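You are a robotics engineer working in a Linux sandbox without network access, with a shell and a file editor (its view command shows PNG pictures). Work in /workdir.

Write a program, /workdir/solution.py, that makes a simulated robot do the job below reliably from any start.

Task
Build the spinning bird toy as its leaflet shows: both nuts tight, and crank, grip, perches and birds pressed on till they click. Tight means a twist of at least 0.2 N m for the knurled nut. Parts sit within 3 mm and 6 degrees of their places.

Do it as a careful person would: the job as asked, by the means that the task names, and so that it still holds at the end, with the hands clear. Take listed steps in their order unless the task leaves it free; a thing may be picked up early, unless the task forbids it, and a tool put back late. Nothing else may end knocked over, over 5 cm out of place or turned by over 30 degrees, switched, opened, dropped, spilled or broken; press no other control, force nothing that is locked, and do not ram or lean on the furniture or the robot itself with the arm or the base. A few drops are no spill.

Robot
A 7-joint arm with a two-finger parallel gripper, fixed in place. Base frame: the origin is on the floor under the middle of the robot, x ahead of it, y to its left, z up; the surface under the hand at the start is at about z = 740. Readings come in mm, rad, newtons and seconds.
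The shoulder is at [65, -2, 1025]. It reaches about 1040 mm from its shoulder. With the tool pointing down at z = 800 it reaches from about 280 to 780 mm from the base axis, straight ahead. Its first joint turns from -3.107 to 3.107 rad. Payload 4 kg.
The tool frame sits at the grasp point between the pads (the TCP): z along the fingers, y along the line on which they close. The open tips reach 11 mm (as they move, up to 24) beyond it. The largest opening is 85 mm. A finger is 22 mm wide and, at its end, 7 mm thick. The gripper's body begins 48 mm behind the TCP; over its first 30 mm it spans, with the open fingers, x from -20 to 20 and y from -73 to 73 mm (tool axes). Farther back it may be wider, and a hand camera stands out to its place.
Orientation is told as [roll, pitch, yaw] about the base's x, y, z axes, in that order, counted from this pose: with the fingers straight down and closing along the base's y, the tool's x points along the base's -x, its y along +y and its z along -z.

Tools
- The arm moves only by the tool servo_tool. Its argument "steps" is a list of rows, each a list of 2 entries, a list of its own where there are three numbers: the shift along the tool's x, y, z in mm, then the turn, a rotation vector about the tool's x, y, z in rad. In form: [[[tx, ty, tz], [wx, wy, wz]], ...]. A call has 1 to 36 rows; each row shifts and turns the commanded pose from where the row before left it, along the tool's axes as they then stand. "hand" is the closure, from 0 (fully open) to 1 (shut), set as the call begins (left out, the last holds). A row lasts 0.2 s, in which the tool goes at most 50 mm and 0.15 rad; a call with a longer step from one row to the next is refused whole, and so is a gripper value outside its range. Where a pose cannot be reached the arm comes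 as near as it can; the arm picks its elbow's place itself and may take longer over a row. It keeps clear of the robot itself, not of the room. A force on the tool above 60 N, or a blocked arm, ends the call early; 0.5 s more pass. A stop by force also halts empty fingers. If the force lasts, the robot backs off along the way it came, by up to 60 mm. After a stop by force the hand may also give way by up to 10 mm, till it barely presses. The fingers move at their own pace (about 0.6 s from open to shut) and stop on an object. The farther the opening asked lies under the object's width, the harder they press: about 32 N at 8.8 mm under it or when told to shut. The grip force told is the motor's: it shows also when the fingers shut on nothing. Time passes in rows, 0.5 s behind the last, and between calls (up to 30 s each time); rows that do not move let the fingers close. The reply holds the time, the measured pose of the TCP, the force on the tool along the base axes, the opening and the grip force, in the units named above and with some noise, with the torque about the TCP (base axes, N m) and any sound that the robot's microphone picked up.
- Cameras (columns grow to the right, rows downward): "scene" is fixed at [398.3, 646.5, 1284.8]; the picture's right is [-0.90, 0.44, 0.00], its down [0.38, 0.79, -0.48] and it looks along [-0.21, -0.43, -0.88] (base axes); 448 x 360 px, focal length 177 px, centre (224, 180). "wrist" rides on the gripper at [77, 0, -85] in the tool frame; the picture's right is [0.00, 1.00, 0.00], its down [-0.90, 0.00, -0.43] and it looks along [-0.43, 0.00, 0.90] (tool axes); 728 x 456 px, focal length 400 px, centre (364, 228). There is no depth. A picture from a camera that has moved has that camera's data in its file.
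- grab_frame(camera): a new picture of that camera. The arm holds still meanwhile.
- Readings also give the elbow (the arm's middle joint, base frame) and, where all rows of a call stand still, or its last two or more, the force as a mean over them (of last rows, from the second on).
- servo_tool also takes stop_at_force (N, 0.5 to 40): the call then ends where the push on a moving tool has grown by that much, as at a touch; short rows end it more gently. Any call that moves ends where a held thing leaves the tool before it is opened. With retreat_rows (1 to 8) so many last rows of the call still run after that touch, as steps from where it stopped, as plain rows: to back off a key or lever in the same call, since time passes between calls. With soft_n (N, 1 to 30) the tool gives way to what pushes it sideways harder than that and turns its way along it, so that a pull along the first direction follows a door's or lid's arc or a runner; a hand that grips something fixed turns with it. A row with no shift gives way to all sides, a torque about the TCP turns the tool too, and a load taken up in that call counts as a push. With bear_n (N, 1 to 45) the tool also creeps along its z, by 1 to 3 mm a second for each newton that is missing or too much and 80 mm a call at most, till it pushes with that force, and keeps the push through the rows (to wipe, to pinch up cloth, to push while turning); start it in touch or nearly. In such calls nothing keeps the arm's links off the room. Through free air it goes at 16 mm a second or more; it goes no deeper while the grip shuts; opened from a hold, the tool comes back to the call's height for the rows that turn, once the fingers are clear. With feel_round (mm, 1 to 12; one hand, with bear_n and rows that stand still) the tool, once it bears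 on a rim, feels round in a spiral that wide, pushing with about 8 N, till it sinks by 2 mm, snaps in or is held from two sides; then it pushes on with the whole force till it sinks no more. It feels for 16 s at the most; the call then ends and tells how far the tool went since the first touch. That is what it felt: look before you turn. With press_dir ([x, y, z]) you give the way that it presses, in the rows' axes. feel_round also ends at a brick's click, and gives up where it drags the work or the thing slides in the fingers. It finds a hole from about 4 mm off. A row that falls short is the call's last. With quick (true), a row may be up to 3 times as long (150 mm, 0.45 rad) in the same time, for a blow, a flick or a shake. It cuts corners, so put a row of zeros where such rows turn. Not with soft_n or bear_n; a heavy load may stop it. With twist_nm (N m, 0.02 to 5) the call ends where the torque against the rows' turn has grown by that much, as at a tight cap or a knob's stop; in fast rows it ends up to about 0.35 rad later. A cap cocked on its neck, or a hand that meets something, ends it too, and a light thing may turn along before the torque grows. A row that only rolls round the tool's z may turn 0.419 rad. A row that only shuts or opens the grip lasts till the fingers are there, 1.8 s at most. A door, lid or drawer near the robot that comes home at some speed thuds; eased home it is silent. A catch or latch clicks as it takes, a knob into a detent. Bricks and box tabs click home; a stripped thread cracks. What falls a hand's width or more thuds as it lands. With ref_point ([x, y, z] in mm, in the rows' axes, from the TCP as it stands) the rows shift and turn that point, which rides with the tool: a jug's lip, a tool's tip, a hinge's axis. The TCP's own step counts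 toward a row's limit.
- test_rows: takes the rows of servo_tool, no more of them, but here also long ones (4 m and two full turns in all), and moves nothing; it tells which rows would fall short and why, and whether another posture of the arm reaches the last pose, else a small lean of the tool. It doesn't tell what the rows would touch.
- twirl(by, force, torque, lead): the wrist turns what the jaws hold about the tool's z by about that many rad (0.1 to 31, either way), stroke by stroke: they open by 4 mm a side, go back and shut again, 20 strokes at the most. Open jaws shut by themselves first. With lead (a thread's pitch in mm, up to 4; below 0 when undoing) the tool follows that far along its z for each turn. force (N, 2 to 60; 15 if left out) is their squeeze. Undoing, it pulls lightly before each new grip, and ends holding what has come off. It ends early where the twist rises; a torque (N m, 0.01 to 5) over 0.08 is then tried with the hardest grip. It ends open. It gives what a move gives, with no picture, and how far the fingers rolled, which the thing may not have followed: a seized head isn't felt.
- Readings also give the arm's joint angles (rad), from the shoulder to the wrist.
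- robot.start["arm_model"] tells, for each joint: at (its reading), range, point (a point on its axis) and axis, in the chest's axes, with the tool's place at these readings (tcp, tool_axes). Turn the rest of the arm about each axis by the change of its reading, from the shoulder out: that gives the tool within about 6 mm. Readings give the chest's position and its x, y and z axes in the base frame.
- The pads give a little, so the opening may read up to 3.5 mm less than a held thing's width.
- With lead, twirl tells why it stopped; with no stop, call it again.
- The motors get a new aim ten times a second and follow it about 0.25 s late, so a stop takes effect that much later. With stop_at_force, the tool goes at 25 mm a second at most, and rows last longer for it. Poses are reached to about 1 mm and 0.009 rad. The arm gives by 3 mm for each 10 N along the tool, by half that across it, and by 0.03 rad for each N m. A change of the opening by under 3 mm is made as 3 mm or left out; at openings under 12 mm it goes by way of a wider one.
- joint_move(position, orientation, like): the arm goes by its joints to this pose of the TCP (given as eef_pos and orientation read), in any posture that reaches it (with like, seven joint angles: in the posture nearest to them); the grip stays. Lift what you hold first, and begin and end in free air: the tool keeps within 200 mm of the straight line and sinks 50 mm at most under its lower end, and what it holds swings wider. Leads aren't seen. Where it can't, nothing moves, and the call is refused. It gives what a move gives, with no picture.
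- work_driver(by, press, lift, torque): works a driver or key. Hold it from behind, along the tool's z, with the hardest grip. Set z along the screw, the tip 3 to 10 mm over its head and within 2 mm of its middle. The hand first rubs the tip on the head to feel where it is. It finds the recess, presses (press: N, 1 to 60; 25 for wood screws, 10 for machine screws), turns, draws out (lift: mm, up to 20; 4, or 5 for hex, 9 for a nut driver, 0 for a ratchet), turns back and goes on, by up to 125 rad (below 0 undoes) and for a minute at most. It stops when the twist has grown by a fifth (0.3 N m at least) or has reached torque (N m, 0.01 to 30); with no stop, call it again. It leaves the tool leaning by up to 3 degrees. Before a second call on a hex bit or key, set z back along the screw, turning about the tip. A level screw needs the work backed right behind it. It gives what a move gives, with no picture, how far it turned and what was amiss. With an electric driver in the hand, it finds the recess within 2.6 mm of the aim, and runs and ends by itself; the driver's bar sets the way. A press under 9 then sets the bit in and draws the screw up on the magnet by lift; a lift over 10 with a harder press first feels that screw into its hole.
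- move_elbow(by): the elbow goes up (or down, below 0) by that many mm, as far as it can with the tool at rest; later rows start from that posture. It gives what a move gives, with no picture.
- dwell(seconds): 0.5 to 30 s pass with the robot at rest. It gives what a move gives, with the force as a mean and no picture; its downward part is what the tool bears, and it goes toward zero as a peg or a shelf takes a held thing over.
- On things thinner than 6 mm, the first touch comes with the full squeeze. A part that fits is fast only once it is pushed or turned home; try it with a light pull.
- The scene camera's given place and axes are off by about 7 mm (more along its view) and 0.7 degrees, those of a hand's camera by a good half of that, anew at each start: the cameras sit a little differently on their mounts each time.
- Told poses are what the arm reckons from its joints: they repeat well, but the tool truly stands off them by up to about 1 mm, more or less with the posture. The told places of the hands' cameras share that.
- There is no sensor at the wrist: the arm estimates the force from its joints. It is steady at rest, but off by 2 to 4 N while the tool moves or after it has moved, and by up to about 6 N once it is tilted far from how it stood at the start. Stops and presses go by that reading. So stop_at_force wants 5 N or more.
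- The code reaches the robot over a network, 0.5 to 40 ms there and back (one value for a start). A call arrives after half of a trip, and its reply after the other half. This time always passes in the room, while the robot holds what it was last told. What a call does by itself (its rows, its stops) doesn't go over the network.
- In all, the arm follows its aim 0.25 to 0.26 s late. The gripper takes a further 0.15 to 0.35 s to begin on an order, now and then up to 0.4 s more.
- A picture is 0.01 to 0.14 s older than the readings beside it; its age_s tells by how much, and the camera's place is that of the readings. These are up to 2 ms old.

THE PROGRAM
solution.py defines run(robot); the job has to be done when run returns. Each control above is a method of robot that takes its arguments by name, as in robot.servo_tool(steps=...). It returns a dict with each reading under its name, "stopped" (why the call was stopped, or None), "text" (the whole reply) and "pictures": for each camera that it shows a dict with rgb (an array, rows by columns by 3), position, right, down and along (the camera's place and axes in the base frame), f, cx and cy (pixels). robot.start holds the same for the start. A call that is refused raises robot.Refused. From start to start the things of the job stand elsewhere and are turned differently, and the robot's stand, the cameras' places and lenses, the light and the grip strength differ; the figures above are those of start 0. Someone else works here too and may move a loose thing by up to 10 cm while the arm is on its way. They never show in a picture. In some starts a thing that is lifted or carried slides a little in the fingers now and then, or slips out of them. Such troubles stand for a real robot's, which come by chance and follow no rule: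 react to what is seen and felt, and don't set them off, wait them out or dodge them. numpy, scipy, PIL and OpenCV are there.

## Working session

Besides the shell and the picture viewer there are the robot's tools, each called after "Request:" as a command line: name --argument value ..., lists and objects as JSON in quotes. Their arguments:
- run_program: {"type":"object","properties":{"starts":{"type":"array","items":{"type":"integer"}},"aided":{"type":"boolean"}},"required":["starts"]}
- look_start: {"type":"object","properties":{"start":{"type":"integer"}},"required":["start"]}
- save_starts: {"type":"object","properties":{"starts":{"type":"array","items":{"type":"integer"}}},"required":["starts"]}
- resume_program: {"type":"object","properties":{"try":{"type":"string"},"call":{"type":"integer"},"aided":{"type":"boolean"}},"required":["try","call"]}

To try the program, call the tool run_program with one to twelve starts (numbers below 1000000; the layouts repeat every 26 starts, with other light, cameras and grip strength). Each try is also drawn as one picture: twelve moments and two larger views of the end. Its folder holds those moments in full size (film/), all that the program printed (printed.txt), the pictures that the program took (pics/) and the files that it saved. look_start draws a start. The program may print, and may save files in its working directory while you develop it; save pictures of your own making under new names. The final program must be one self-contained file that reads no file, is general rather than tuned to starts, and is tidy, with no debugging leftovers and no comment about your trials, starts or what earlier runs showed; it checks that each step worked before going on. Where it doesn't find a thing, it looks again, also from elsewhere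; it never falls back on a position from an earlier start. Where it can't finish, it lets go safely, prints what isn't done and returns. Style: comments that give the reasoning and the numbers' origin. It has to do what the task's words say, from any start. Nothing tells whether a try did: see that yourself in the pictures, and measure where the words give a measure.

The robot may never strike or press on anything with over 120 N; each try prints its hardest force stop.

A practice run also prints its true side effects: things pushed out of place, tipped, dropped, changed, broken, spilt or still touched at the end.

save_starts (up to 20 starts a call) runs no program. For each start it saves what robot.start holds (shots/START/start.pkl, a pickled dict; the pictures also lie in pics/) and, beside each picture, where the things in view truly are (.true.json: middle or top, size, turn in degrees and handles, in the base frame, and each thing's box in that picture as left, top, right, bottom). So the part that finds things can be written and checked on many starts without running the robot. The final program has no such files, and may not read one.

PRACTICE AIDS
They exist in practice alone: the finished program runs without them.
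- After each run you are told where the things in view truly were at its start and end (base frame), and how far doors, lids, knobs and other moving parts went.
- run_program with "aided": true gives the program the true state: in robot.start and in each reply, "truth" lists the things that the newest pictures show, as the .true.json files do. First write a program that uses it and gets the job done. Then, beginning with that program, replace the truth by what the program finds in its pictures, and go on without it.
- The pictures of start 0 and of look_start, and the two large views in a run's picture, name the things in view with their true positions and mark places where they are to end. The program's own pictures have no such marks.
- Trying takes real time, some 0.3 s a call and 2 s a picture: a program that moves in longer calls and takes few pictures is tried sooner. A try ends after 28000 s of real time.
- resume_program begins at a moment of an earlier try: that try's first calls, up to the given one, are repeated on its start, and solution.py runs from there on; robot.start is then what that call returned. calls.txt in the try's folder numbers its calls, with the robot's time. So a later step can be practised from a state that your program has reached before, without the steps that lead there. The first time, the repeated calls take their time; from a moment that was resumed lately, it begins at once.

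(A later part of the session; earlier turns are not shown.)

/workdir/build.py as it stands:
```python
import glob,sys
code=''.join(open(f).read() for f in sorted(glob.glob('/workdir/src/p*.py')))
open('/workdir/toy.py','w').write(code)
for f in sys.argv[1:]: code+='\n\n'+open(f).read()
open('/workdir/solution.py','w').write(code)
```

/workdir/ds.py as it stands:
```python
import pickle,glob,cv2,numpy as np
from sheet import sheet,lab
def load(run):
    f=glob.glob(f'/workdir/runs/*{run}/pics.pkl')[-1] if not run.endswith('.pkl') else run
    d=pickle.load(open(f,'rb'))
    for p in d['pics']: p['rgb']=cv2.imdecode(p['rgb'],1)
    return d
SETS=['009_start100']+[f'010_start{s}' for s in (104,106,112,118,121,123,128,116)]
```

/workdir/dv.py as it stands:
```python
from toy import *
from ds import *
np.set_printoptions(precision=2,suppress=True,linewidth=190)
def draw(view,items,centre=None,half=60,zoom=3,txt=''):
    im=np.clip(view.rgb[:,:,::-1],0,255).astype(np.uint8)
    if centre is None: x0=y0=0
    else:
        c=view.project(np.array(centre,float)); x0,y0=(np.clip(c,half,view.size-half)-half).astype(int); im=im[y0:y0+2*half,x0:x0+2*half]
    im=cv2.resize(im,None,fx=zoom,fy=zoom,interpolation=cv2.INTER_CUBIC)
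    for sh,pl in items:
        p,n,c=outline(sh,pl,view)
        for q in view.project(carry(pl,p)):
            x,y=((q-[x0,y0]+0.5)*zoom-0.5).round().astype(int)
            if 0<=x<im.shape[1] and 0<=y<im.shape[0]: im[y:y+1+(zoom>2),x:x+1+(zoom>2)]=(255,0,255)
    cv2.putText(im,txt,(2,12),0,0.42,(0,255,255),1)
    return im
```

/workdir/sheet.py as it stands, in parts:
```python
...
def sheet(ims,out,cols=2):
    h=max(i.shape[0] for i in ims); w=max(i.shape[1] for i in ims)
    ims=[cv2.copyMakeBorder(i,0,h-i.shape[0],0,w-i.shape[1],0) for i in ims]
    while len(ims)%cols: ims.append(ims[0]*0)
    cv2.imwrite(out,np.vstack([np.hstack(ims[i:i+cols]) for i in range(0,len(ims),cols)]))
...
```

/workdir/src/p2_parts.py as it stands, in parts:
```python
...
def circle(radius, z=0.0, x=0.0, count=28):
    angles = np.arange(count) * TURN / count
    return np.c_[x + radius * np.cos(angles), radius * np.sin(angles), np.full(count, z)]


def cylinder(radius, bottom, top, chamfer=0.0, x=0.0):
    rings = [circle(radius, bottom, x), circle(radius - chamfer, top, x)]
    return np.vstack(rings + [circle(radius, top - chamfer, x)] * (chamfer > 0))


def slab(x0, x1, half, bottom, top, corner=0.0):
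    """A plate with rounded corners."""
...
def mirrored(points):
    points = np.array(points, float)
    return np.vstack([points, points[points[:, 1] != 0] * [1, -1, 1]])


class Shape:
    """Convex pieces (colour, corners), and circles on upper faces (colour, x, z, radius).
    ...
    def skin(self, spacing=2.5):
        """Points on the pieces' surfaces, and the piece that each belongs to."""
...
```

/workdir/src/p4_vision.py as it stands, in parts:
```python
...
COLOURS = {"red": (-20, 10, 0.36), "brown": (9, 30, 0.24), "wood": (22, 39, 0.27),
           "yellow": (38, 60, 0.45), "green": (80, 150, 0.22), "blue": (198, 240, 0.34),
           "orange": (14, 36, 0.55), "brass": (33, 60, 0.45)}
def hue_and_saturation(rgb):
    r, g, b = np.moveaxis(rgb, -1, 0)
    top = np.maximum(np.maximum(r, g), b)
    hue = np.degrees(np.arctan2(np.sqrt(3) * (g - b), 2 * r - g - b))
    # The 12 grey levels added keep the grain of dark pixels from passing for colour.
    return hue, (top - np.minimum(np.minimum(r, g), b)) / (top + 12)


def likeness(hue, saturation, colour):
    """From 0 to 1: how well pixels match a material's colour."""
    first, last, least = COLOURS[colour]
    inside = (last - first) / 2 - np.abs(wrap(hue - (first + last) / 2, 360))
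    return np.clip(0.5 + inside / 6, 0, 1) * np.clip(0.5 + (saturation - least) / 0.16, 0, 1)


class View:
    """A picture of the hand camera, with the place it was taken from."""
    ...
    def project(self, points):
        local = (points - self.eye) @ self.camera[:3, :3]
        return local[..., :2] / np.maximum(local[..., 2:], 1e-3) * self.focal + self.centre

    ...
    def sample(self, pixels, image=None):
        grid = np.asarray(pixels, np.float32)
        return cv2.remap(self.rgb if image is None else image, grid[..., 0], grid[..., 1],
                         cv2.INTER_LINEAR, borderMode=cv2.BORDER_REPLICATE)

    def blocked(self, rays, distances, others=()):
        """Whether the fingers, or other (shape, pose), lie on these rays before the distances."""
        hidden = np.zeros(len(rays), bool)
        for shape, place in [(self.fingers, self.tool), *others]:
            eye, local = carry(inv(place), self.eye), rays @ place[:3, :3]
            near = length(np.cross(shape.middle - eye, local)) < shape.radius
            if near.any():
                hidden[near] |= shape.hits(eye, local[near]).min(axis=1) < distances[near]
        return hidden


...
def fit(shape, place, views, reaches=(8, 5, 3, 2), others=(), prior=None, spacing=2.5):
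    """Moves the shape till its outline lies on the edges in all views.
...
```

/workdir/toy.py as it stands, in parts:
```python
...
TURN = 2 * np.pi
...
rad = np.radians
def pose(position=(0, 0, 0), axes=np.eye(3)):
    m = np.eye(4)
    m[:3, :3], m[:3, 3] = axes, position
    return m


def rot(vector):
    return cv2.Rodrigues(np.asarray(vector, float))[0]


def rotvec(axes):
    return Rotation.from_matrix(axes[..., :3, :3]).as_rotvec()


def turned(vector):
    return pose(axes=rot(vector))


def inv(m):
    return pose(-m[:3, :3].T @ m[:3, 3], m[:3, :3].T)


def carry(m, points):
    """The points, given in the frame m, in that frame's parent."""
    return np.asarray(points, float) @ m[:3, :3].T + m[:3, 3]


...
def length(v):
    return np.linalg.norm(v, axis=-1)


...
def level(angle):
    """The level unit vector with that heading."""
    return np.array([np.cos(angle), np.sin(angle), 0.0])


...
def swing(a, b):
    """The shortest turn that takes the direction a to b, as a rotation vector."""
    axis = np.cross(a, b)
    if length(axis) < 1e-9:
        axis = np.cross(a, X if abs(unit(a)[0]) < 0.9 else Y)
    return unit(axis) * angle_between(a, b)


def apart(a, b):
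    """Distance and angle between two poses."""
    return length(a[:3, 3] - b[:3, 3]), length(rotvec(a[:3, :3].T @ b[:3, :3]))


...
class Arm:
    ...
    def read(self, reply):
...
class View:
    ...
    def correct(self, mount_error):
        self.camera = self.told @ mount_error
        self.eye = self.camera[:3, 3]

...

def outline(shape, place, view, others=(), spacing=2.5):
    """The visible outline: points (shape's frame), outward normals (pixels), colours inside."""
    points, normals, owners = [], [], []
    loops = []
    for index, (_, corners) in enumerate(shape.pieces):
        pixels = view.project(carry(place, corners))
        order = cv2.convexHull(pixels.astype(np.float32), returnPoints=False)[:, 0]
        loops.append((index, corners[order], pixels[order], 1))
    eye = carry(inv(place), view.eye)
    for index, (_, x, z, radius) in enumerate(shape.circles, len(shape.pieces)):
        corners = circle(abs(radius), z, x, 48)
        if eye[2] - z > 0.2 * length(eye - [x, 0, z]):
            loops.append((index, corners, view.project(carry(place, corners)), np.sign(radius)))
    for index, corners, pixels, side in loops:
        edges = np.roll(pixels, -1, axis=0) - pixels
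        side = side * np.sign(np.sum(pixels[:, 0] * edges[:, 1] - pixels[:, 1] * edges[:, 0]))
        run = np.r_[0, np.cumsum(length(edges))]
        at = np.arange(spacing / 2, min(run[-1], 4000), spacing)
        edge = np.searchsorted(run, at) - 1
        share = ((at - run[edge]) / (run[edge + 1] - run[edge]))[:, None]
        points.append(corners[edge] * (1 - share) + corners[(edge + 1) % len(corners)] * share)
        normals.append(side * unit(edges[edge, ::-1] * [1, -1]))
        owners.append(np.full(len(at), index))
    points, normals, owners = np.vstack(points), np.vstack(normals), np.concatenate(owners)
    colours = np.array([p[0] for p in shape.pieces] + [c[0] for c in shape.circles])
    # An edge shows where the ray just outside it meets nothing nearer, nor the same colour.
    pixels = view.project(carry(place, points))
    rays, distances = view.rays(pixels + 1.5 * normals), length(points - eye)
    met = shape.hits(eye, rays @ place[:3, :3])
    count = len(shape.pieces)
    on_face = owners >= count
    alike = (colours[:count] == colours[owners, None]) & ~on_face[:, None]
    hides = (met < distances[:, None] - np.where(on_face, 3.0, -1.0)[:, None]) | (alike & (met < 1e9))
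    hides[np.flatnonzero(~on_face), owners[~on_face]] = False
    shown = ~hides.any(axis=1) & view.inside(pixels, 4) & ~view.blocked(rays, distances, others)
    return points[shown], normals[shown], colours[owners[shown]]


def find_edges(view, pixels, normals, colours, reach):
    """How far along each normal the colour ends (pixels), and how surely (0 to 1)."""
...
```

View /workdir/v/s.png

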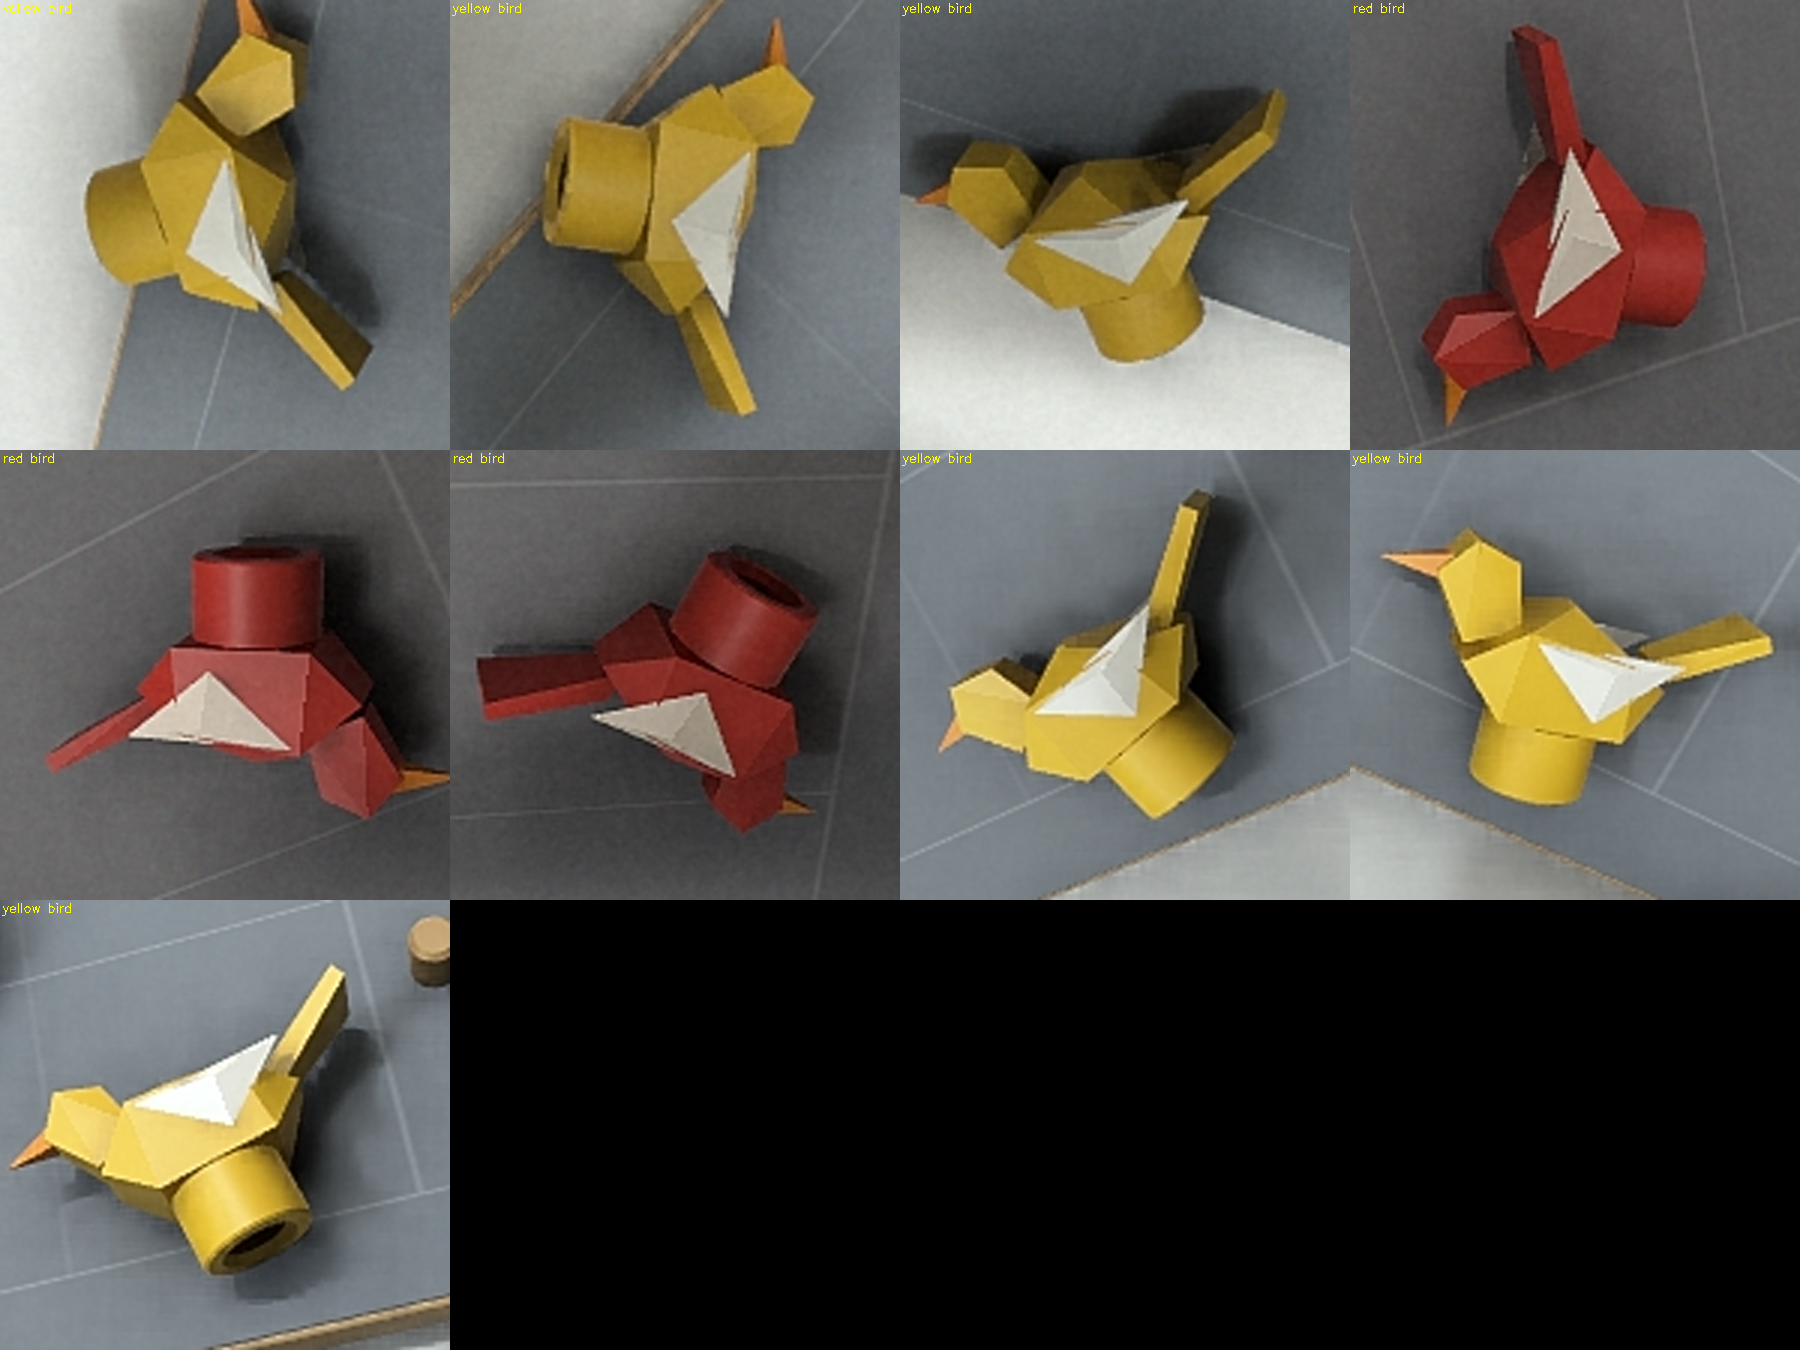

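View /workdir/v/t.png

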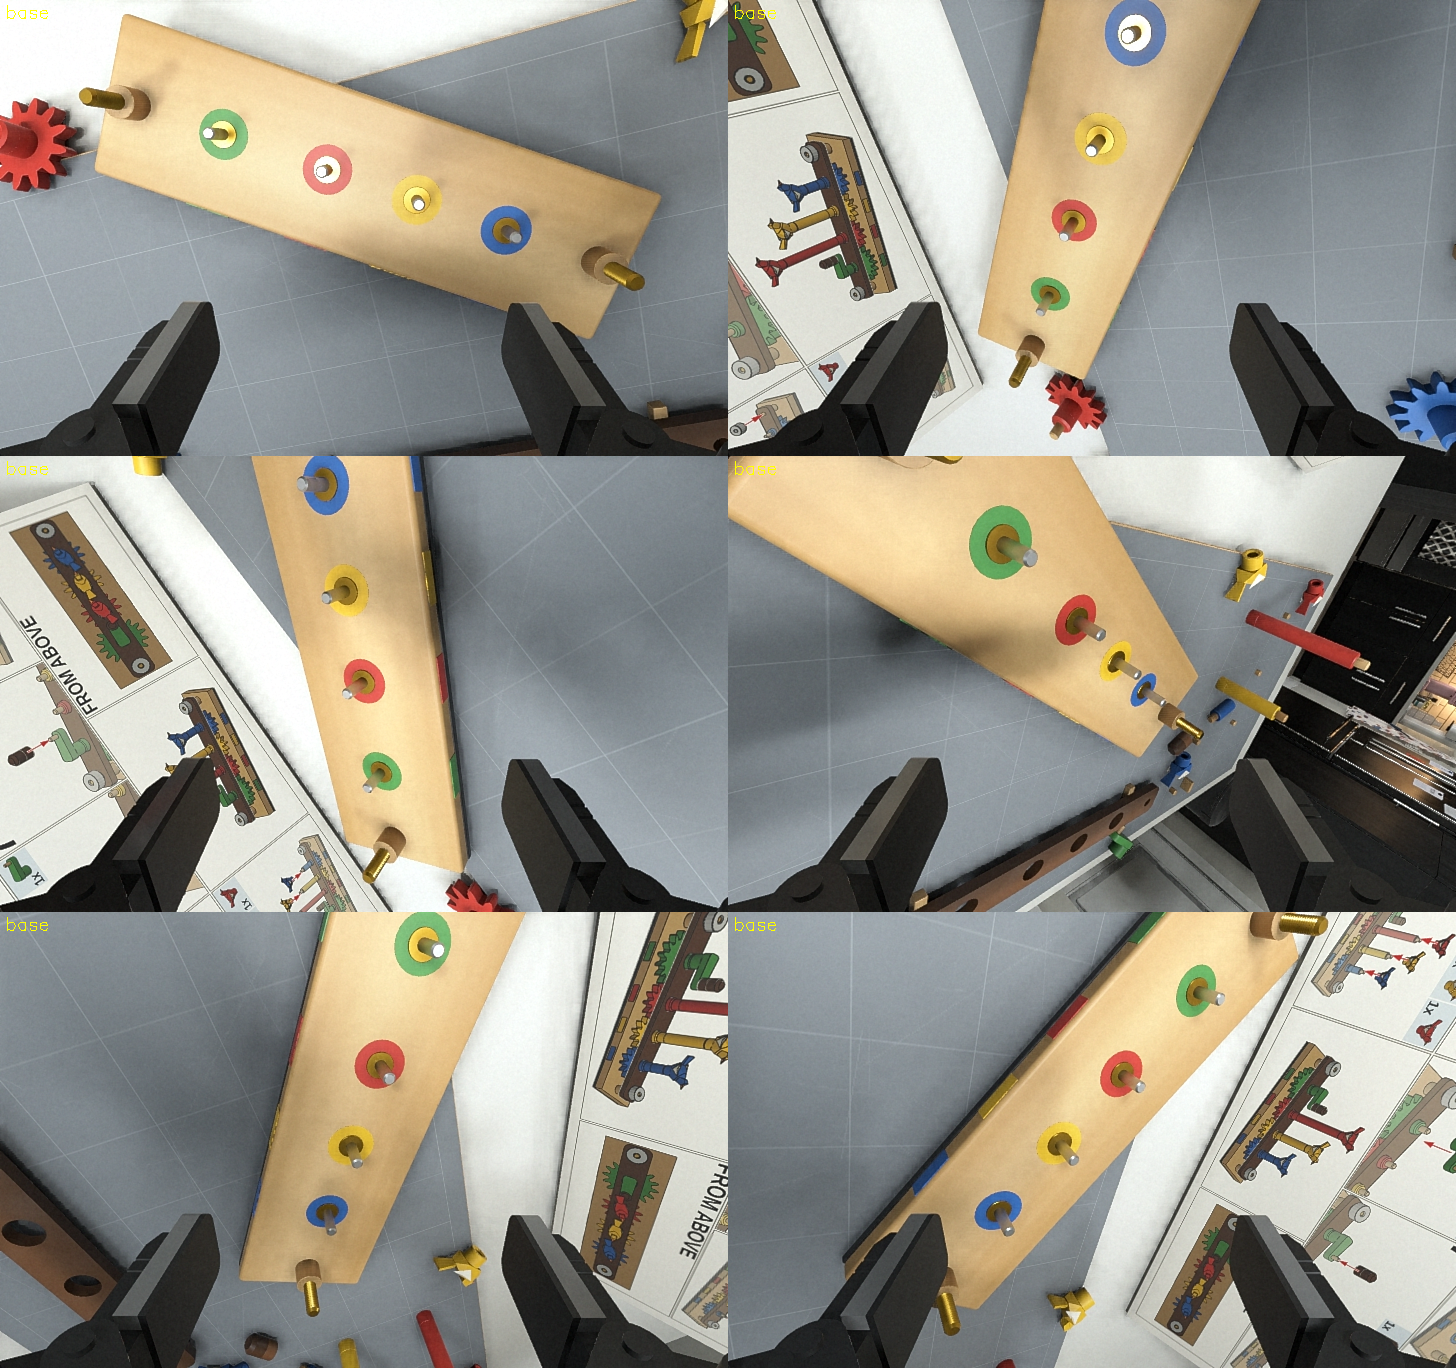

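```bash
cd /workdir; cat > models.py <<'E'
from dv import *
PHI=(1+5**.5)/2
ICO=np.array([p for a in (1,-1) for b in (PHI,-PHI) for p in ([0,a,b],[a,b,0],[b,0,a])])/PHI
P0=dict(
 bx0=-77.2,bx1=-20.4,bx2=28.4,bx3=77.2,ring=12.9,bl=143,bw=42,bh=15,bc=2.5,bb=0.8,pin_r=2.5,pin_h=18,wash=6.5,post_x0=-127,post_x1=127,post_r=8,post_h=12,stud_r=4,stud_h=35,
 g_th=8,hub_r=9,hub_z=27,hub_c=1.3,peg_r=4,peg_h=10,peg_c=0.7,
 root12=19,root16=27,tip12=27.5,tip16=35.5,w0=3.2,w1=2.6,w2=0.9,mid=4.0,
 br_l=141,br_w=17,br_c=8,br_h=8,hole=9.6,ehole=4.5,
 nut_r=13,nut_h=14,nut_z=3,nut_c=0.6,nut_r2=9,nut_hole=4.2,
 cs_r=8.5,cs_h=13,cb_z=20,cb_x0=-9,cb_x1=35,cb_w0=9,cb_w1=6,cb_c=4,cp_x=28,cp_r=3,cp_z=31,
 gr_r=8,gr_h=24,gr_c=2.5,gr_cz=3,
 pe_r=7.5,pe_h0=30,pe_h1=65,pe_h2=100,pp_r=4,pp_h=10,
 bs_r=7.5,bs_h=10.5)
BIRD0=dict(body=[[-14,0,13],[-14,0,20],[14,0,13],[14,0,20],[0,4.5,23.5],[0,4.5,10],[-8,7.5,15],[8,7.5,15],[-8,3,11],[8,3,11],[5,3,23],[-6,3,22]],
 head=[[7.5,0,23],[7.5,0,28.5],[17.5,0,23],[17.5,0,28.5],[12.5,3,32],[12.5,3,19.5],[9.5,5,26],[15.5,5,26]],
 beak=[[24,0,26],[17,1.3,26.5],[17,0,24.5],[17,0,28]],
 tail=[[-12,3,17],[-11,3,20],[-23,5,26],[-22,5,28]],
 wing=[[-13,7,21],[5,7,21],[-4,8,13.5],[-5,9,18]])
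def expand():
    P=dict(P0)
    for k,v in BIRD0.items():
        for i,p in enumerate(v):
            for j in range(3):
                if j!=1 or p[1]: P[f'{k}{i}_{j}']=p[j]
    return P
def pts(P,k): return [[P.get(f'{k}{i}_{j}',0) for j in range(3)] for i in range(len(BIRD0[k]))]
def spec(name,P):
    g=type('o',(),P); xs=[g.bx0,g.bx1,g.bx2,g.bx3]; col=name.split()[0]
    if 'base' in name:
        return [('wood',np.vstack([slab(-g.bl,g.bl,g.bw,-g.bh,-g.bb,g.bc),slab(-g.bl+g.bb,g.bl-g.bb,g.bw-g.bb,-1,0,g.bc)]))]+[('steel',cylinder(g.pin_r,0,g.pin_h,0.5,x)) for x in xs]+[(c,cylinder(r,a,b,0.5,x)) for x in (g.post_x0,g.post_x1) for c,r,a,b in (('post',g.post_r,0,g.post_h),('stud',g.stud_r,g.post_h,g.stud_h))],[(c,x,0,g.ring) for c,x in zip(('green','red','yellow','blue'),xs)]
    if 'bridge' in name:
        return [('brown',slab(-g.br_l,g.br_l,g.br_w,0,g.br_h,g.br_c))],[('hole',x,g.br_h,g.hole) for x in xs]+[('hole',x,g.br_h,g.ehole) for x in (g.post_x0,g.post_x1)]
    if 'gear' in name:
        n=16 if col=='green' else 12; root,tip=P[f'root{n}'],P[f'tip{n}']
        tooth=mirrored([[r,w,z] for r,w in ((root-1,g.w0),(tip-g.mid,g.w1),(tip,g.w2)) for z in (0,g.g_th)])
        return [(col,cylinder(root,0,g.g_th)),(col,cylinder(g.hub_r,g.g_th,g.hub_z,g.hub_c)),('wood',cylinder(g.peg_r,g.hub_z,g.hub_z+g.peg_h,g.peg_c))]+[(col,tooth@rot(Z*TURN*k/n).T) for k in range(n)],[]
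    if 'nut' in name: return [('steel',np.vstack([cylinder(g.nut_r,g.nut_z+g.nut_c,g.nut_h,g.nut_c),circle(g.nut_r-g.nut_c,g.nut_z)])),('steel',cylinder(g.nut_r2,0,g.nut_z))],[('hole',0,g.nut_h,g.nut_hole)]
    if 'grip' in name: return [('brown',np.vstack([cylinder(g.gr_r,0,g.gr_h-g.gr_cz),circle(g.gr_r-g.gr_c,g.gr_h)]))],[]
    if 'crank' in name:
        bar=slab(g.cb_x0,g.cb_x1,g.cb_w0,g.cs_h,g.cb_z,g.cb_c); far=bar[:,0]>15; bar[far,1]+=np.sign(bar[far,1])*(g.cb_w1-g.cb_w0)
        return [('green',cylinder(g.cs_r,0,g.cs_h)),('green',bar),('wood',cylinder(g.cp_r,g.cb_z,g.cp_z,0.7,g.cp_x))],[]
    if 'perch' in name:
        h=P['pe_h%d'%('blue','yellow','red').index(col)]
        return [(col,cylinder(g.pe_r,0,h,0.4)),('wood',cylinder(g.pp_r,h,h+g.pp_h,0.7))],[]
    if 'bird' in name:
        w=np.array(pts(P,'wing'),float)
        return [(col,cylinder(g.bs_r,0,g.bs_h))]+[(c,mirrored(pts(P,k))) for c,k in ((col,'body'),(col,'head'),(col,'tail'),('orange','beak'))]+[('white',w),('white',w*[1,-1,1])],[]
def shape(name,P): return Shape(*spec(name,P))
def allcorners(name,P):
    a,b=spec(name,P); return np.vstack([c for _,c in a]+[circle(abs(r),z,x,48) for _,x,z,r in b])
E
cat >> src/p4_vision.py <<'E'


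def even_turns(step):
    """Orientations spread evenly, about that far apart."""
    count = int(2 * TURN / step ** 2)
    heights, around = 1 - (np.arange(count) + 0.5) * 2 / count, np.arange(count) * 2.39996
    ups = np.c_[np.sqrt(1 - heights ** 2)[:, None] * np.c_[np.cos(around), np.sin(around)], heights]
    spins = np.array([rot(Z * a) for a in np.linspace(0, TURN, int(TURN / step), endpoint=False)])
    return np.concatenate([rot(swing(Z, up)) @ spins for up in ups])


TURNS = even_turns(rad(18))


def rough_poses(shape, middle, views, turns=TURNS, count=4):
    """The few distinct poses near that middle in which the shape best covers its own colours."""
    points, owners = shape.skin(4.0)
    chosen = np.random.default_rng(0).permutation(len(points))[:160]
    colours = np.array([piece[0] for piece in shape.pieces])[owners[chosen]]
    points = points[chosen]
    centroid = points.mean(axis=0)

    def cover(axes, middles):
        world = (points - centroid) @ axes.transpose(0, 2, 1) + middles[:, None]
        total = np.zeros(len(axes))
        for view in views:
            pixels = view.project(world)
            for colour in set(colours) & set(COLOURS):
                total += view.sample(pixels[:, colours == colour], view.mask(colour, 1.5)).sum(axis=1)
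        return total / len(points) / len(views)

    scores = cover(turns, np.tile(middle, (len(turns), 1)))
    kept = []
    for index in np.argsort(-scores)[:300]:
        if len(kept) < 3 * count and all(np.sum(turns[index] * turns[k]) < 2.6 for k in kept):
            kept.append(index)
    axes, middles = turns[kept], np.tile(middle, (len(kept), 1))
    random = np.random.default_rng(1)
    for size in (1, 1, 0.7, 0.7, 0.4, 0.4):    # each climbs to the best of 40 poses round it
        nudges = random.normal(size=(40, 6)) * size * np.repeat([2.0, 0.14], 3)
        nudges[0] = 0
        tried = Rotation.from_rotvec(nudges[:, 3:]).as_matrix() @ axes[:, None]
        shifted = middles[:, None] + nudges[:, :3]
        scores = cover(tried.reshape(-1, 3, 3), shifted.reshape(-1, 3)).reshape(-1, 40)
        rows, best = np.arange(len(kept)), scores.argmax(axis=1)
        axes, middles = tried[rows, best], shifted[rows, best]
    return [pose(middles[k] - axes[k] @ centroid, axes[k]) for k in np.argsort(-scores.max(1))[:count]]
E
python3 - <<'E'
s=open('/workdir/src/p4_vision.py').read()
s=s.replace('''    def blocked(self''','''    def mask(self, colour, blur=0.0):
        if (colour, blur) not in self.masks:
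            mask = likeness(*hue_and_saturation(self.rgb), colour).astype(np.float32)
            self.masks[colour, blur] = cv2.GaussianBlur(mask, (0, 0), blur) if blur else mask
        return self.masks[colour, blur]

    def blocked(self''')
open('/workdir/src/p4_vision.py','w').write(s)
E
python3 build.py
cat > t_init.py <<'E'
from models import *
import time
cal=pickle.load(open('cal.pkl','rb')); P=expand(); INST=[]; ims=[]
for s in SETS:
    d=load(s); t0=time.time()
    for k,t in d['truth'].items():
        idx=[i for i,p in enumerate(d['pics']) if p['tag']==('base' if 'base' in k else k)]
        if len(idx)<2: continue
        V=[View(d['pics'][i],85,cal[s][0]) for i in idx]; sh=shape(k,P)
        tt=[u for u in d['pics'][idx[-1]]['truth'] if u['name']==t['name']]
        if tt: t=min(tt,key=lambda u:length(np.array(u['centre'])-t['centre']))
        c=np.array(t['centre'],float)
        if 'base' in k: H=[cal[s][1]]
        elif t['tilt']<3 and 'grip' not in k:
            a=rot(Z*rad(t['yaw'])); H=[pose(c-a@sh.middle,a)]
            if 'gear' in k and 'bridge' not in k: H.append(H[0]@turned(Z*np.pi/(16 if 'green' in k else 12)))
        elif 'nut' in k:
            H=[]
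            for q in range(8):
                a=rot(level(q*TURN/8)*rad(t['tilt'])); H.append(pose(c-a@sh.middle,a))
        else: H=rough_poses(sh,c,V,TURNS[np.abs(np.arccos(TURNS[:,2,2])-rad(t['tilt']))<0.4])
        r=[fit(sh,h,V) for h in H]; pl,q=max(r,key=lambda x:x[1])
        INST.append(dict(set=s,name=k,idx=idx,pose=pl,q=q,truth=t))
        print(s[-3:],k[:14],round(q,2),carry(pl,sh.middle)-c,round(np.degrees(np.arccos(pl[2,2])),1),t['tilt'],end=' | ')
        if s==SETS[1] and 'base' not in k and 'bridge' not in k: ims.append(draw(V[0],[(sh,pl)],c,85,2,k))
    print(time.time()-t0)
pickle.dump(INST,open('inst.pkl','wb')); sheet(ims,'v/s.png',5)
E
python3 t_init.py | cut -c1-900 | head -4
```

```text
100 toy base 0.68 [0.26 0.2  2.05] 1.7 1 | 100 green gear 0.77 [-0.12  0.3  -0.48] 0.1 0 | 100 red gear 0.76 [ 0.02 -0.07  0.32] 0.2 0 | 100 yellow gear 0.81 [-0.36 -0.73 -0.14] 0.2 0 | 100 blue gear 0.74 [-0.08 -0.12 -0.1 ] 0.3 0 | 100 gear bridge 0.59 [-0.01  0.7  -0.43] 0.3 0 | 100 knurled nut[44 0.65 [-0.05  0.08 -0.65] 1.8 0 | 100 knurled nut[60 0.65 [-0.14  0.15 -1.28] 0.3 0 | 100 green crank 0.63 [ 0.24 -0.17  0.8 ] 77.5 78 | 100 crank grip 0.45 [ 0.13  1.36 -0.15] 61.4 90 | 100 red perch 0.83 [ 0.13  0.25 -0.8 ] 0.1 0 | 100 red bird 0.35 [-0.87 -4.11  0.25] 87.5 87 | 100 yellow perch 0.77 [ 0.38 -0.03 -0.57] 0.3 0 | 100 yellow bird 0.39 [ 4.13 -0.48 -0.21] 87.5 87 | 100 blue perch 0.87 [-0.12  0.03 -0.19] 89.6 90 | 100 blue bird 0.33 [ 4.52  3.78 -2.52] 102.9 87 | Traceback (most recent call last):
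  File "/workdir/t_init.py", line 9, in <module>
    V=[View(d['pics'][i],85,cal[s][0]) for i in idx]; sh=shape(k,P)
                                                         ~~~~~^^^^^
  File "/workdir/models.py", line 48, in shape
    def shape(name,P): return Shape(*spec(name,P))
                              ~~~~~^^^^^^^^^^^^^^^
TypeError: toy.Shape() argument after * must be an iterable, not NoneType
```

View /workdir/v/s.png

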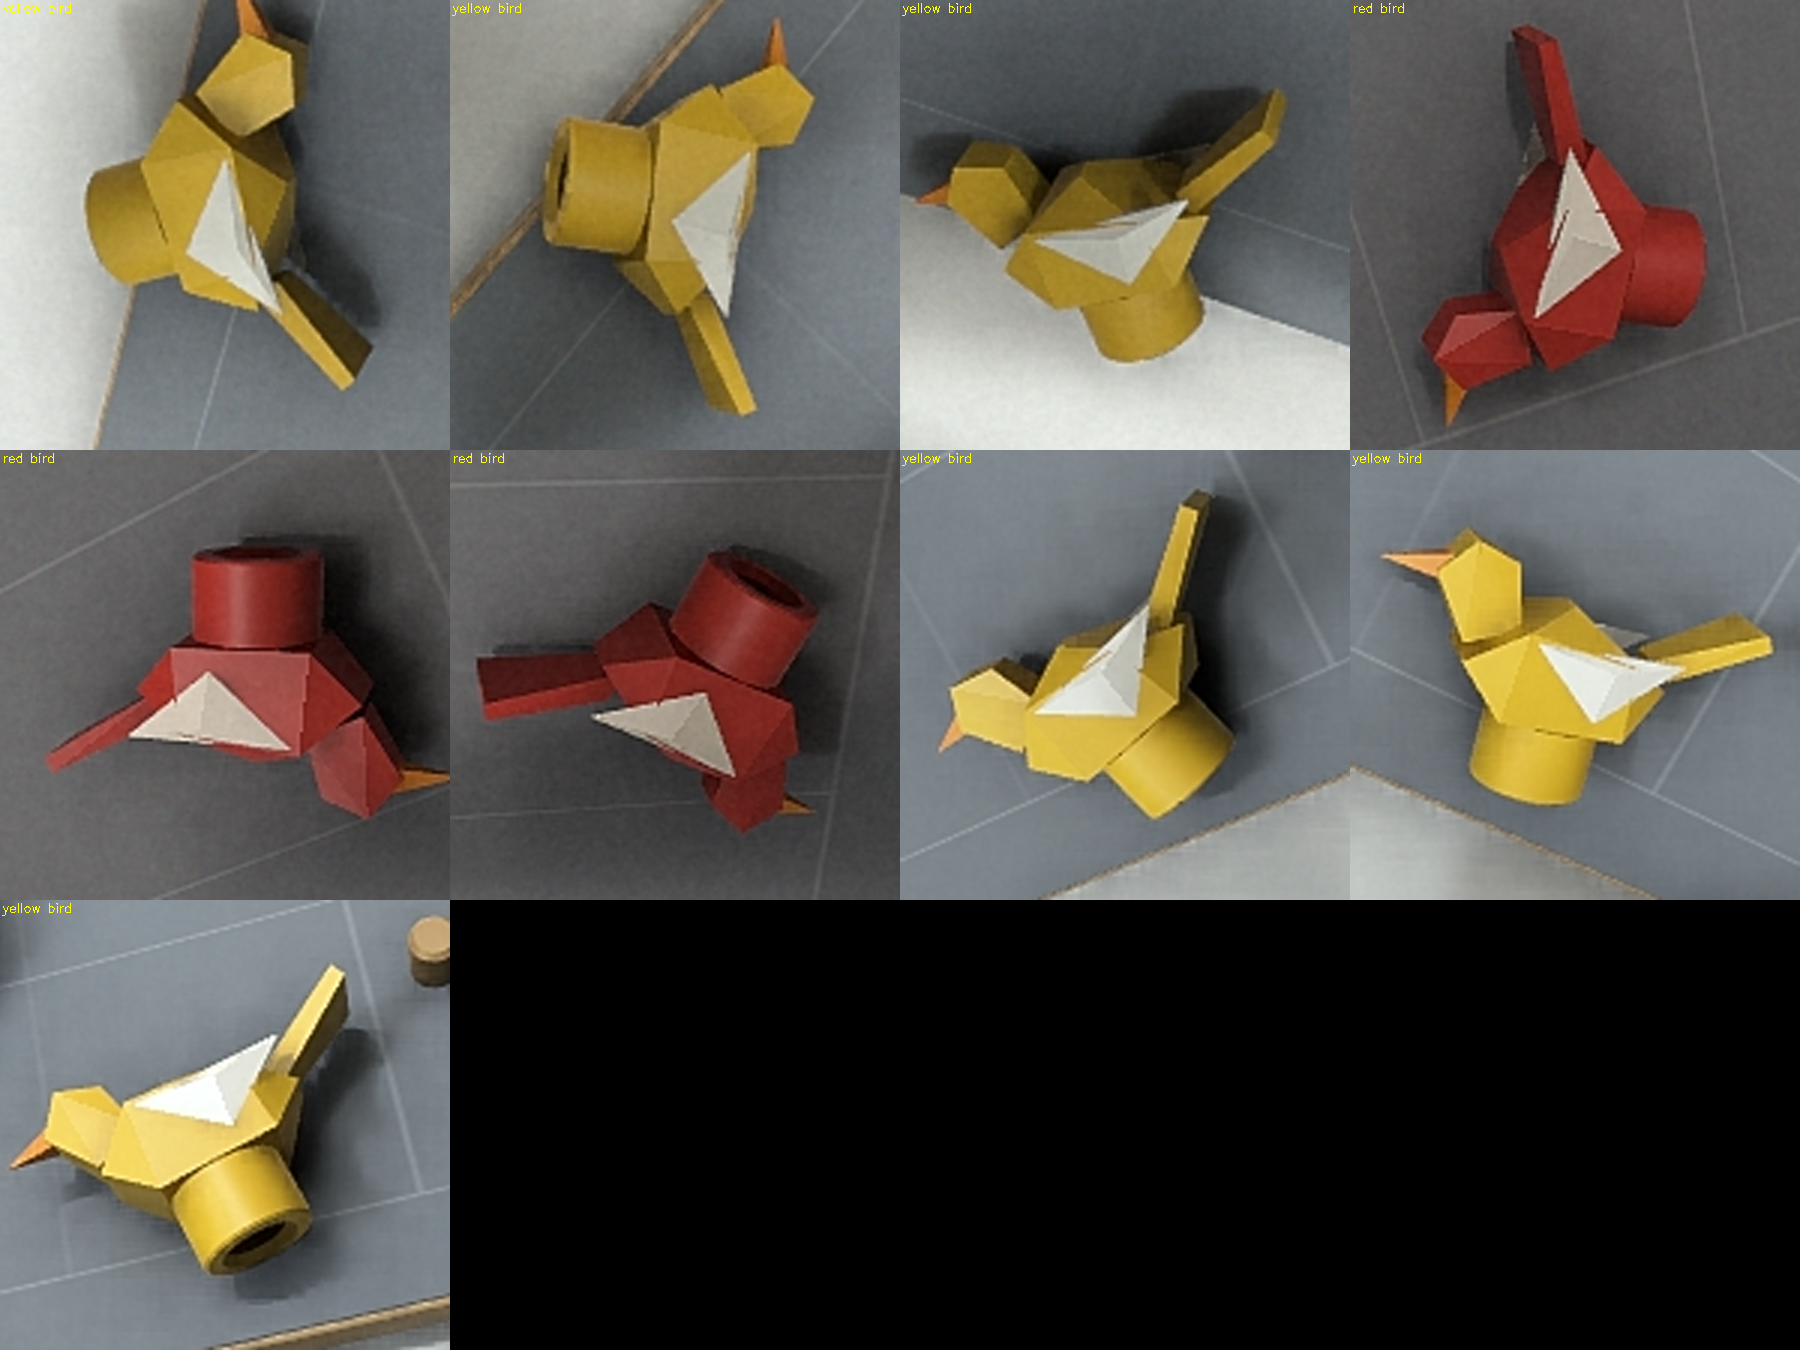

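```bash
cd /workdir; sed -i 's/if len(idx)<2: continue/if len(idx)<2 or spec(k,P) is None: continue/' t_init.py; python3 t_init.py > log.txt; cut -c1-1100 log.txt | sed -n 2,3p
```

```text
104 toy base 0.65 [0.56 0.69 1.88] 1.0 0 | 104 green gear 0.16 [ 4.36  6.06 -1.66] 42.4 15 | 104 red gear 0.62 [ 0.29  0.23 -0.99] 16.1 16 | 104 yellow gear 0.59 [-0.62 -1.11 -0.07] 0.4 0 | 104 blue gear 0.74 [-0.36 -0.44 -0.6 ] 0.1 0 | 104 gear bridge 0.68 [-0.4   0.46 -0.18] 0.3 0 | 104 knurled nut[20 0.67 [-0.84 -0.32 -1.49] 44.6 46 | 104 knurled nut[25 0.61 [-0.48 -0.1  -0.77] 2.9 0 | 104 green crank 0.63 [ 0.92  0.52 -0.29] 91.7 90 | 104 crank grip 0.48 [ 1.67  0.03 -0.75] 70.6 90 | 104 red perch 0.79 [ 0.79  0.37 -0.99] 0.3 0 | 104 red bird 0.31 [ 4.81 -1.25 -0.91] 84.6 87 | 104 yellow perch 0.72 [ 0.59 -0.27 -0.14] 0.6 0 | 104 yellow bird 0.34 [ 3.84 -0.59 -0.97] 85.1 87 | 104 blue perch 0.64 [ 0.05 -0.13 -1.13] 89.6 90 | 104 blue bird 0.33 [ 4.13 -3.09 -1.56] 86.7 87 | 2.3228390216827393
106 toy base 0.61 [1.81 1.74 2.71] 1.2 1 | 106 green gear 0.69 [0.38 0.61 0.01] 0.2 0 | 106 red gear 0.76 [0.61 0.66 0.39] 0.1 0 | 106 yellow gear 0.65 [0.67 0.78 0.3 ] 0.1 0 | 106 blue gear 0.69 [-0.21  0.76  0.03] 0.1 0 | 106 gear bridge 0.55 [-0.19  0.65  0.41] 1.0 0 | 106 knurled nut[55 0.61 [0.08 0.58 0.78] 51.1 50 | 106 knurled nut[53 0.61 [ 0.32  0.41 -0.1 ] 2.4 0 | 106 green crank 0.56 [0.68 0.32 0.21] 84.6 83 | 106 crank grip 0.47 [-0.04 -0.74  0.4 ] 86.0 90 | 106 red perch 0.83 [ 0.93  0.76 -0.02] 0.4 0 | 106 red bird 0.34 [ 4.77 -1.67  0.81] 123.2 120 | 106 yellow perch 0.77 [1.1 1.  0.6] 0.3 0 | 106 yellow bird 0.34 [ 5.55 -1.3   0.36] 86.9 87 | 106 blue perch 0.78 [0.76 0.09 0.68] 89.4 90 | 106 blue bird 0.33 [ 3.5  -4.01  1.55] 85.1 87 | 1.9607446193695068
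```

View /workdir/v/s.png

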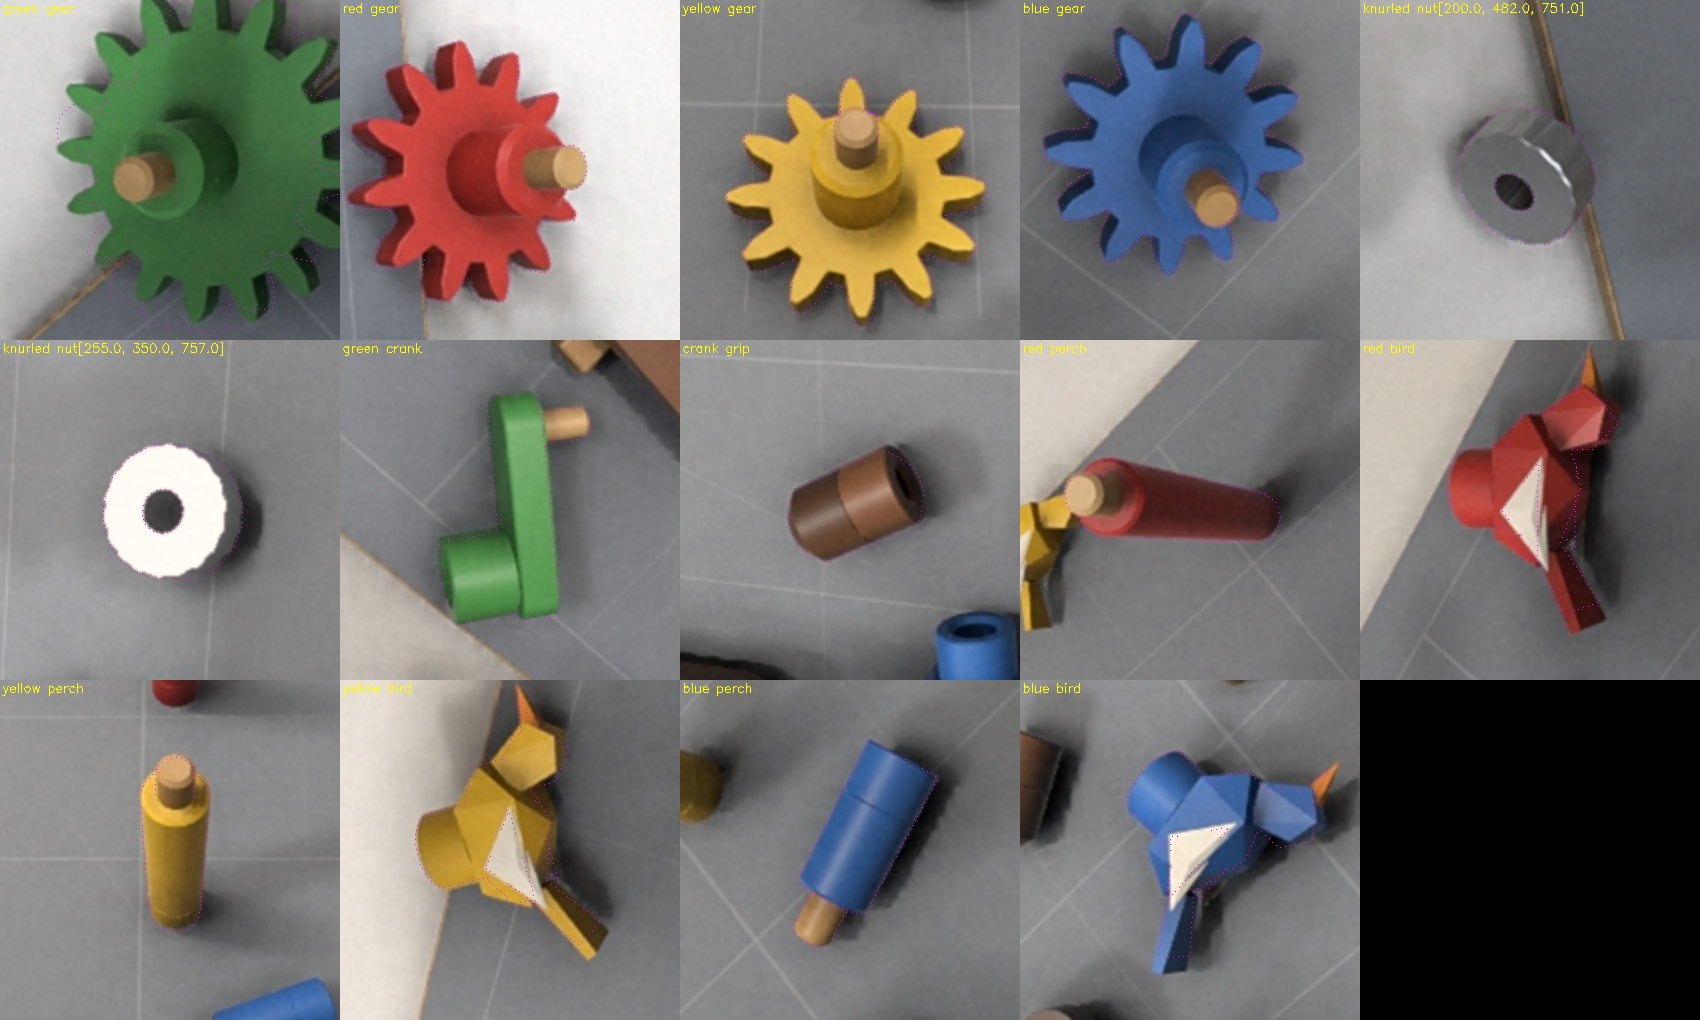

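```bash
cd /workdir; cat > ba3.py <<'E'
from models import *
import toy,inspect,time,sys,os
src=inspect.getsource(toy.outline).replace('def outline','def outline2')
src=src.replace("loops = []","loops = []; I=[]; offs=np.cumsum([0]+[len(c) for _,c in shape.pieces]+[48]*len(shape.circles))")
src=src.replace("pixels[order], 1))","pixels[order], 1, order))").replace("np.sign(radius)))","np.sign(radius), np.arange(48)))").replace("pixels, side in loops","pixels, side, order in loops")
src=src.replace("        owners.append(np.full(len(at), index))","        owners.append(np.full(len(at), index)); I.append(np.c_[offs[index]+order[edge],offs[index]+order[(edge+1)%len(order)],share[:,0]])")
src=src.replace("colours[owners[shown]]","colours[owners[shown]], np.vstack(I)[shown]")
exec(src)
INST=pickle.load(open('inst.pkl','rb')); cal=pickle.load(open('cal.pkl','rb')); P=expand()
if os.path.exists('P.pkl'): P.update({k:v for k,v in pickle.load(open('P.pkl','rb')).items() if k in P})
D={s:load(s) for s in SETS}
for it in INST:
    it['views']=[]
    for i in it['idx']:
        v=View(D[it['set']]['pics'][i],85,cal[it['set']][0]); v.rgb=v.rgb.astype(np.float16); it['views'].append(v)
del D
M={s:cal[s][0] for s in SETS}; K=list(P); nk=len(K); Pin=expand()
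def kind(n): return n.split('[')[0]
for reach in [int(x) for x in sys.argv[1].split(',')]:
    t0=time.time(); S={}; dC={}
    for n in {kind(i['name']) for i in INST}:
        S[n]=shape(n,P); c0=allcorners(n,P); d={}
        for j,k in enumerate(K):
            c=(allcorners(n,{**P,k:P[k]+1e-3})-c0)/1e-3
            if np.abs(c).max()>0: d[j]=c
        dC[n]=(np.array(list(d)),np.stack(list(d.values()),-1))
    N=nk+6*len(SETS)+6*len(INST); H=np.zeros((N,N)); b=np.zeros(N); Q={}
    for a,it in enumerate(INST):
        n=kind(it['name']); pl=it['pose']; qs=[]
        cols=np.r_[dC[n][0],nk+6*SETS.index(it['set'])+np.arange(6),nk+6*len(SETS)+6*a+np.arange(6)]
        for v in it['views']:
            v.correct(M[it['set']]); keep=v.rgb; v.rgb=keep.astype(np.float32)
            p,nn,c,I=outline2(S[n],pl,v)
            if len(p):
                px=v.project(carry(pl,p)); off,sure=find_edges(v,px,nn,c,reach)
                loc=carry(inv(v.camera)@pl,p); flat=loc[:,:2]/loc[:,2:]
                pc=np.c_[nn,-np.sum(nn*flat,1)]*v.focal/loc[:,2:]; pull=pc@v.camera[:3,:3].T@pl[:3,:3]
                dp=dC[n][1][I[:,0].astype(int)]*(1-I[:,2,None,None])+dC[n][1][I[:,1].astype(int)]*I[:,2,None,None]
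                J=np.c_[np.einsum('ni,nik->nk',pull,dp),-pc,-np.cross(loc,pc),pull,np.cross(p,pull)]
                w=sure/(1+(off/(0.3*reach))**2)*(0.02 if it['q']<0.25 else 1)*(0.3 if 'base' in n else 1)
                Hh=J.T@(J*w[:,None]); bb=J.T@(w*off)
                if 'bird' in n and reach>3 or 'nut' in n or 'grip' in n:
                    m=slice(len(dC[n][0]),len(dC[n][0])+6); Hh[m]=0; Hh[:,m]=0; bb[m]=0
                H[np.ix_(cols,cols)]+=Hh; b[cols]+=bb; qs.append(np.mean(sure*np.exp(-(off/1.2)**2)))
            v.rgb=keep
        it['q']=np.mean(qs); Q.setdefault(n.split()[-1],[]).append(it['q'])
    damp=np.r_[np.full(nk,30.),np.tile([1]*3+[1e4]*3,len(SETS)),np.tile([.3]*3+[300]*3,len(INST))]
    H+=np.diag(damp); pr=np.array([Pin[k]-P[k] for k in K]); H[:nk,:nk]+=np.eye(nk)*3; b[:nk]+=3*pr
    x=np.linalg.solve(H,b)*1.3
    for j,k in enumerate(K): P[k]+=x[j]
    for j,s in enumerate(SETS): y=x[nk+6*j:][:6]; M[s]=M[s]@pose(y[:3],rot(y[3:]))
    for a,it in enumerate(INST): y=x[nk+6*len(SETS)+6*a:][:6]; it['pose']=it['pose']@pose(y[:3],rot(y[3:]))
    print(reach,{k:round(float(np.median(q)),2) for k,q in Q.items()},round(time.time()-t0))
print({k:round(float(v),2) for k,v in P.items() if k in P0})
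for k in BIRD0: print(k,np.round(pts(P,k),1).tolist())
for s in SETS:
    bp=[i for i in INST if i['set']==s and 'base' in i['name']][0]['pose']; cal[s]=(M[s],bp)
    print(s,M[s][:3,3],rotvec(M[s])*1000,'base z',bp[2,3].round(2),bp[:2,2]*1000,'flat z',np.array([i['pose'][2,3] for i in INST if i['set']==s and i['truth']['tilt']==0 and 'base' not in i['name'] and 'grip' not in i['name']]))
pickle.dump(P,open('P.pkl','wb')); pickle.dump(cal,open('cal.pkl','wb'))
for it in INST: del it['views']
pickle.dump(INST,open('inst.pkl','wb'))
E
time python3 ba3.py 6,6,6,5,5,5,4,4,4,3,3,3,2,2,2
```

```text
6 {'base': 0.62, 'gear': 0.66, 'bridge': 0.63, 'nut': 0.6, 'crank': 0.61, 'grip': 0.53, 'perch': 0.77, 'bird': 0.3} 2Traceback (most recent call last):
  File "/workdir/ba3.py", line 22, in <module>
    S[n]=shape(n,P); c0=allcorners(n,P); d={}
         ~~~~~^^^^^
  File "/workdir/models.py", line 48, in shape
    def shape(name,P): return Shape(*spec(name,P))
                                     ~~~~^^^^^^^^
  File "/workdir/models.py", line 36, in spec
    return [(col,cylinder(root,0,g.g_th)),(col,cylinder(g.hub_r,g.g_th,g.hub_z,g.hub_c)),('wood',cylinder(g.peg_r,g.hub_z,g.hub_z+g.peg_h,g.peg_c))]+[(col,tooth@rot(Z*TURN*k/n).T) for k in range(n)],[]
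                                               ~~~~~~~~^^^^^^^^^^^^^^^^^^^^^^^^^^^^^^^^
  File "/workdir/toy.py", line 105, in cylinder
    return np.vstack(rings + [circle(radius, top - chamfer, x)] * (chamfer > 0))
                             ~~~~~~~~~~~~~~~~~~~~~~~~~~~~~~~~~~~^~~~~~~~~~~~~~~
TypeError: can't multiply sequence by non-int of type 'numpy.bool'

real	0m11.610s
user	0m12.625s
sys	0m1.228s
```

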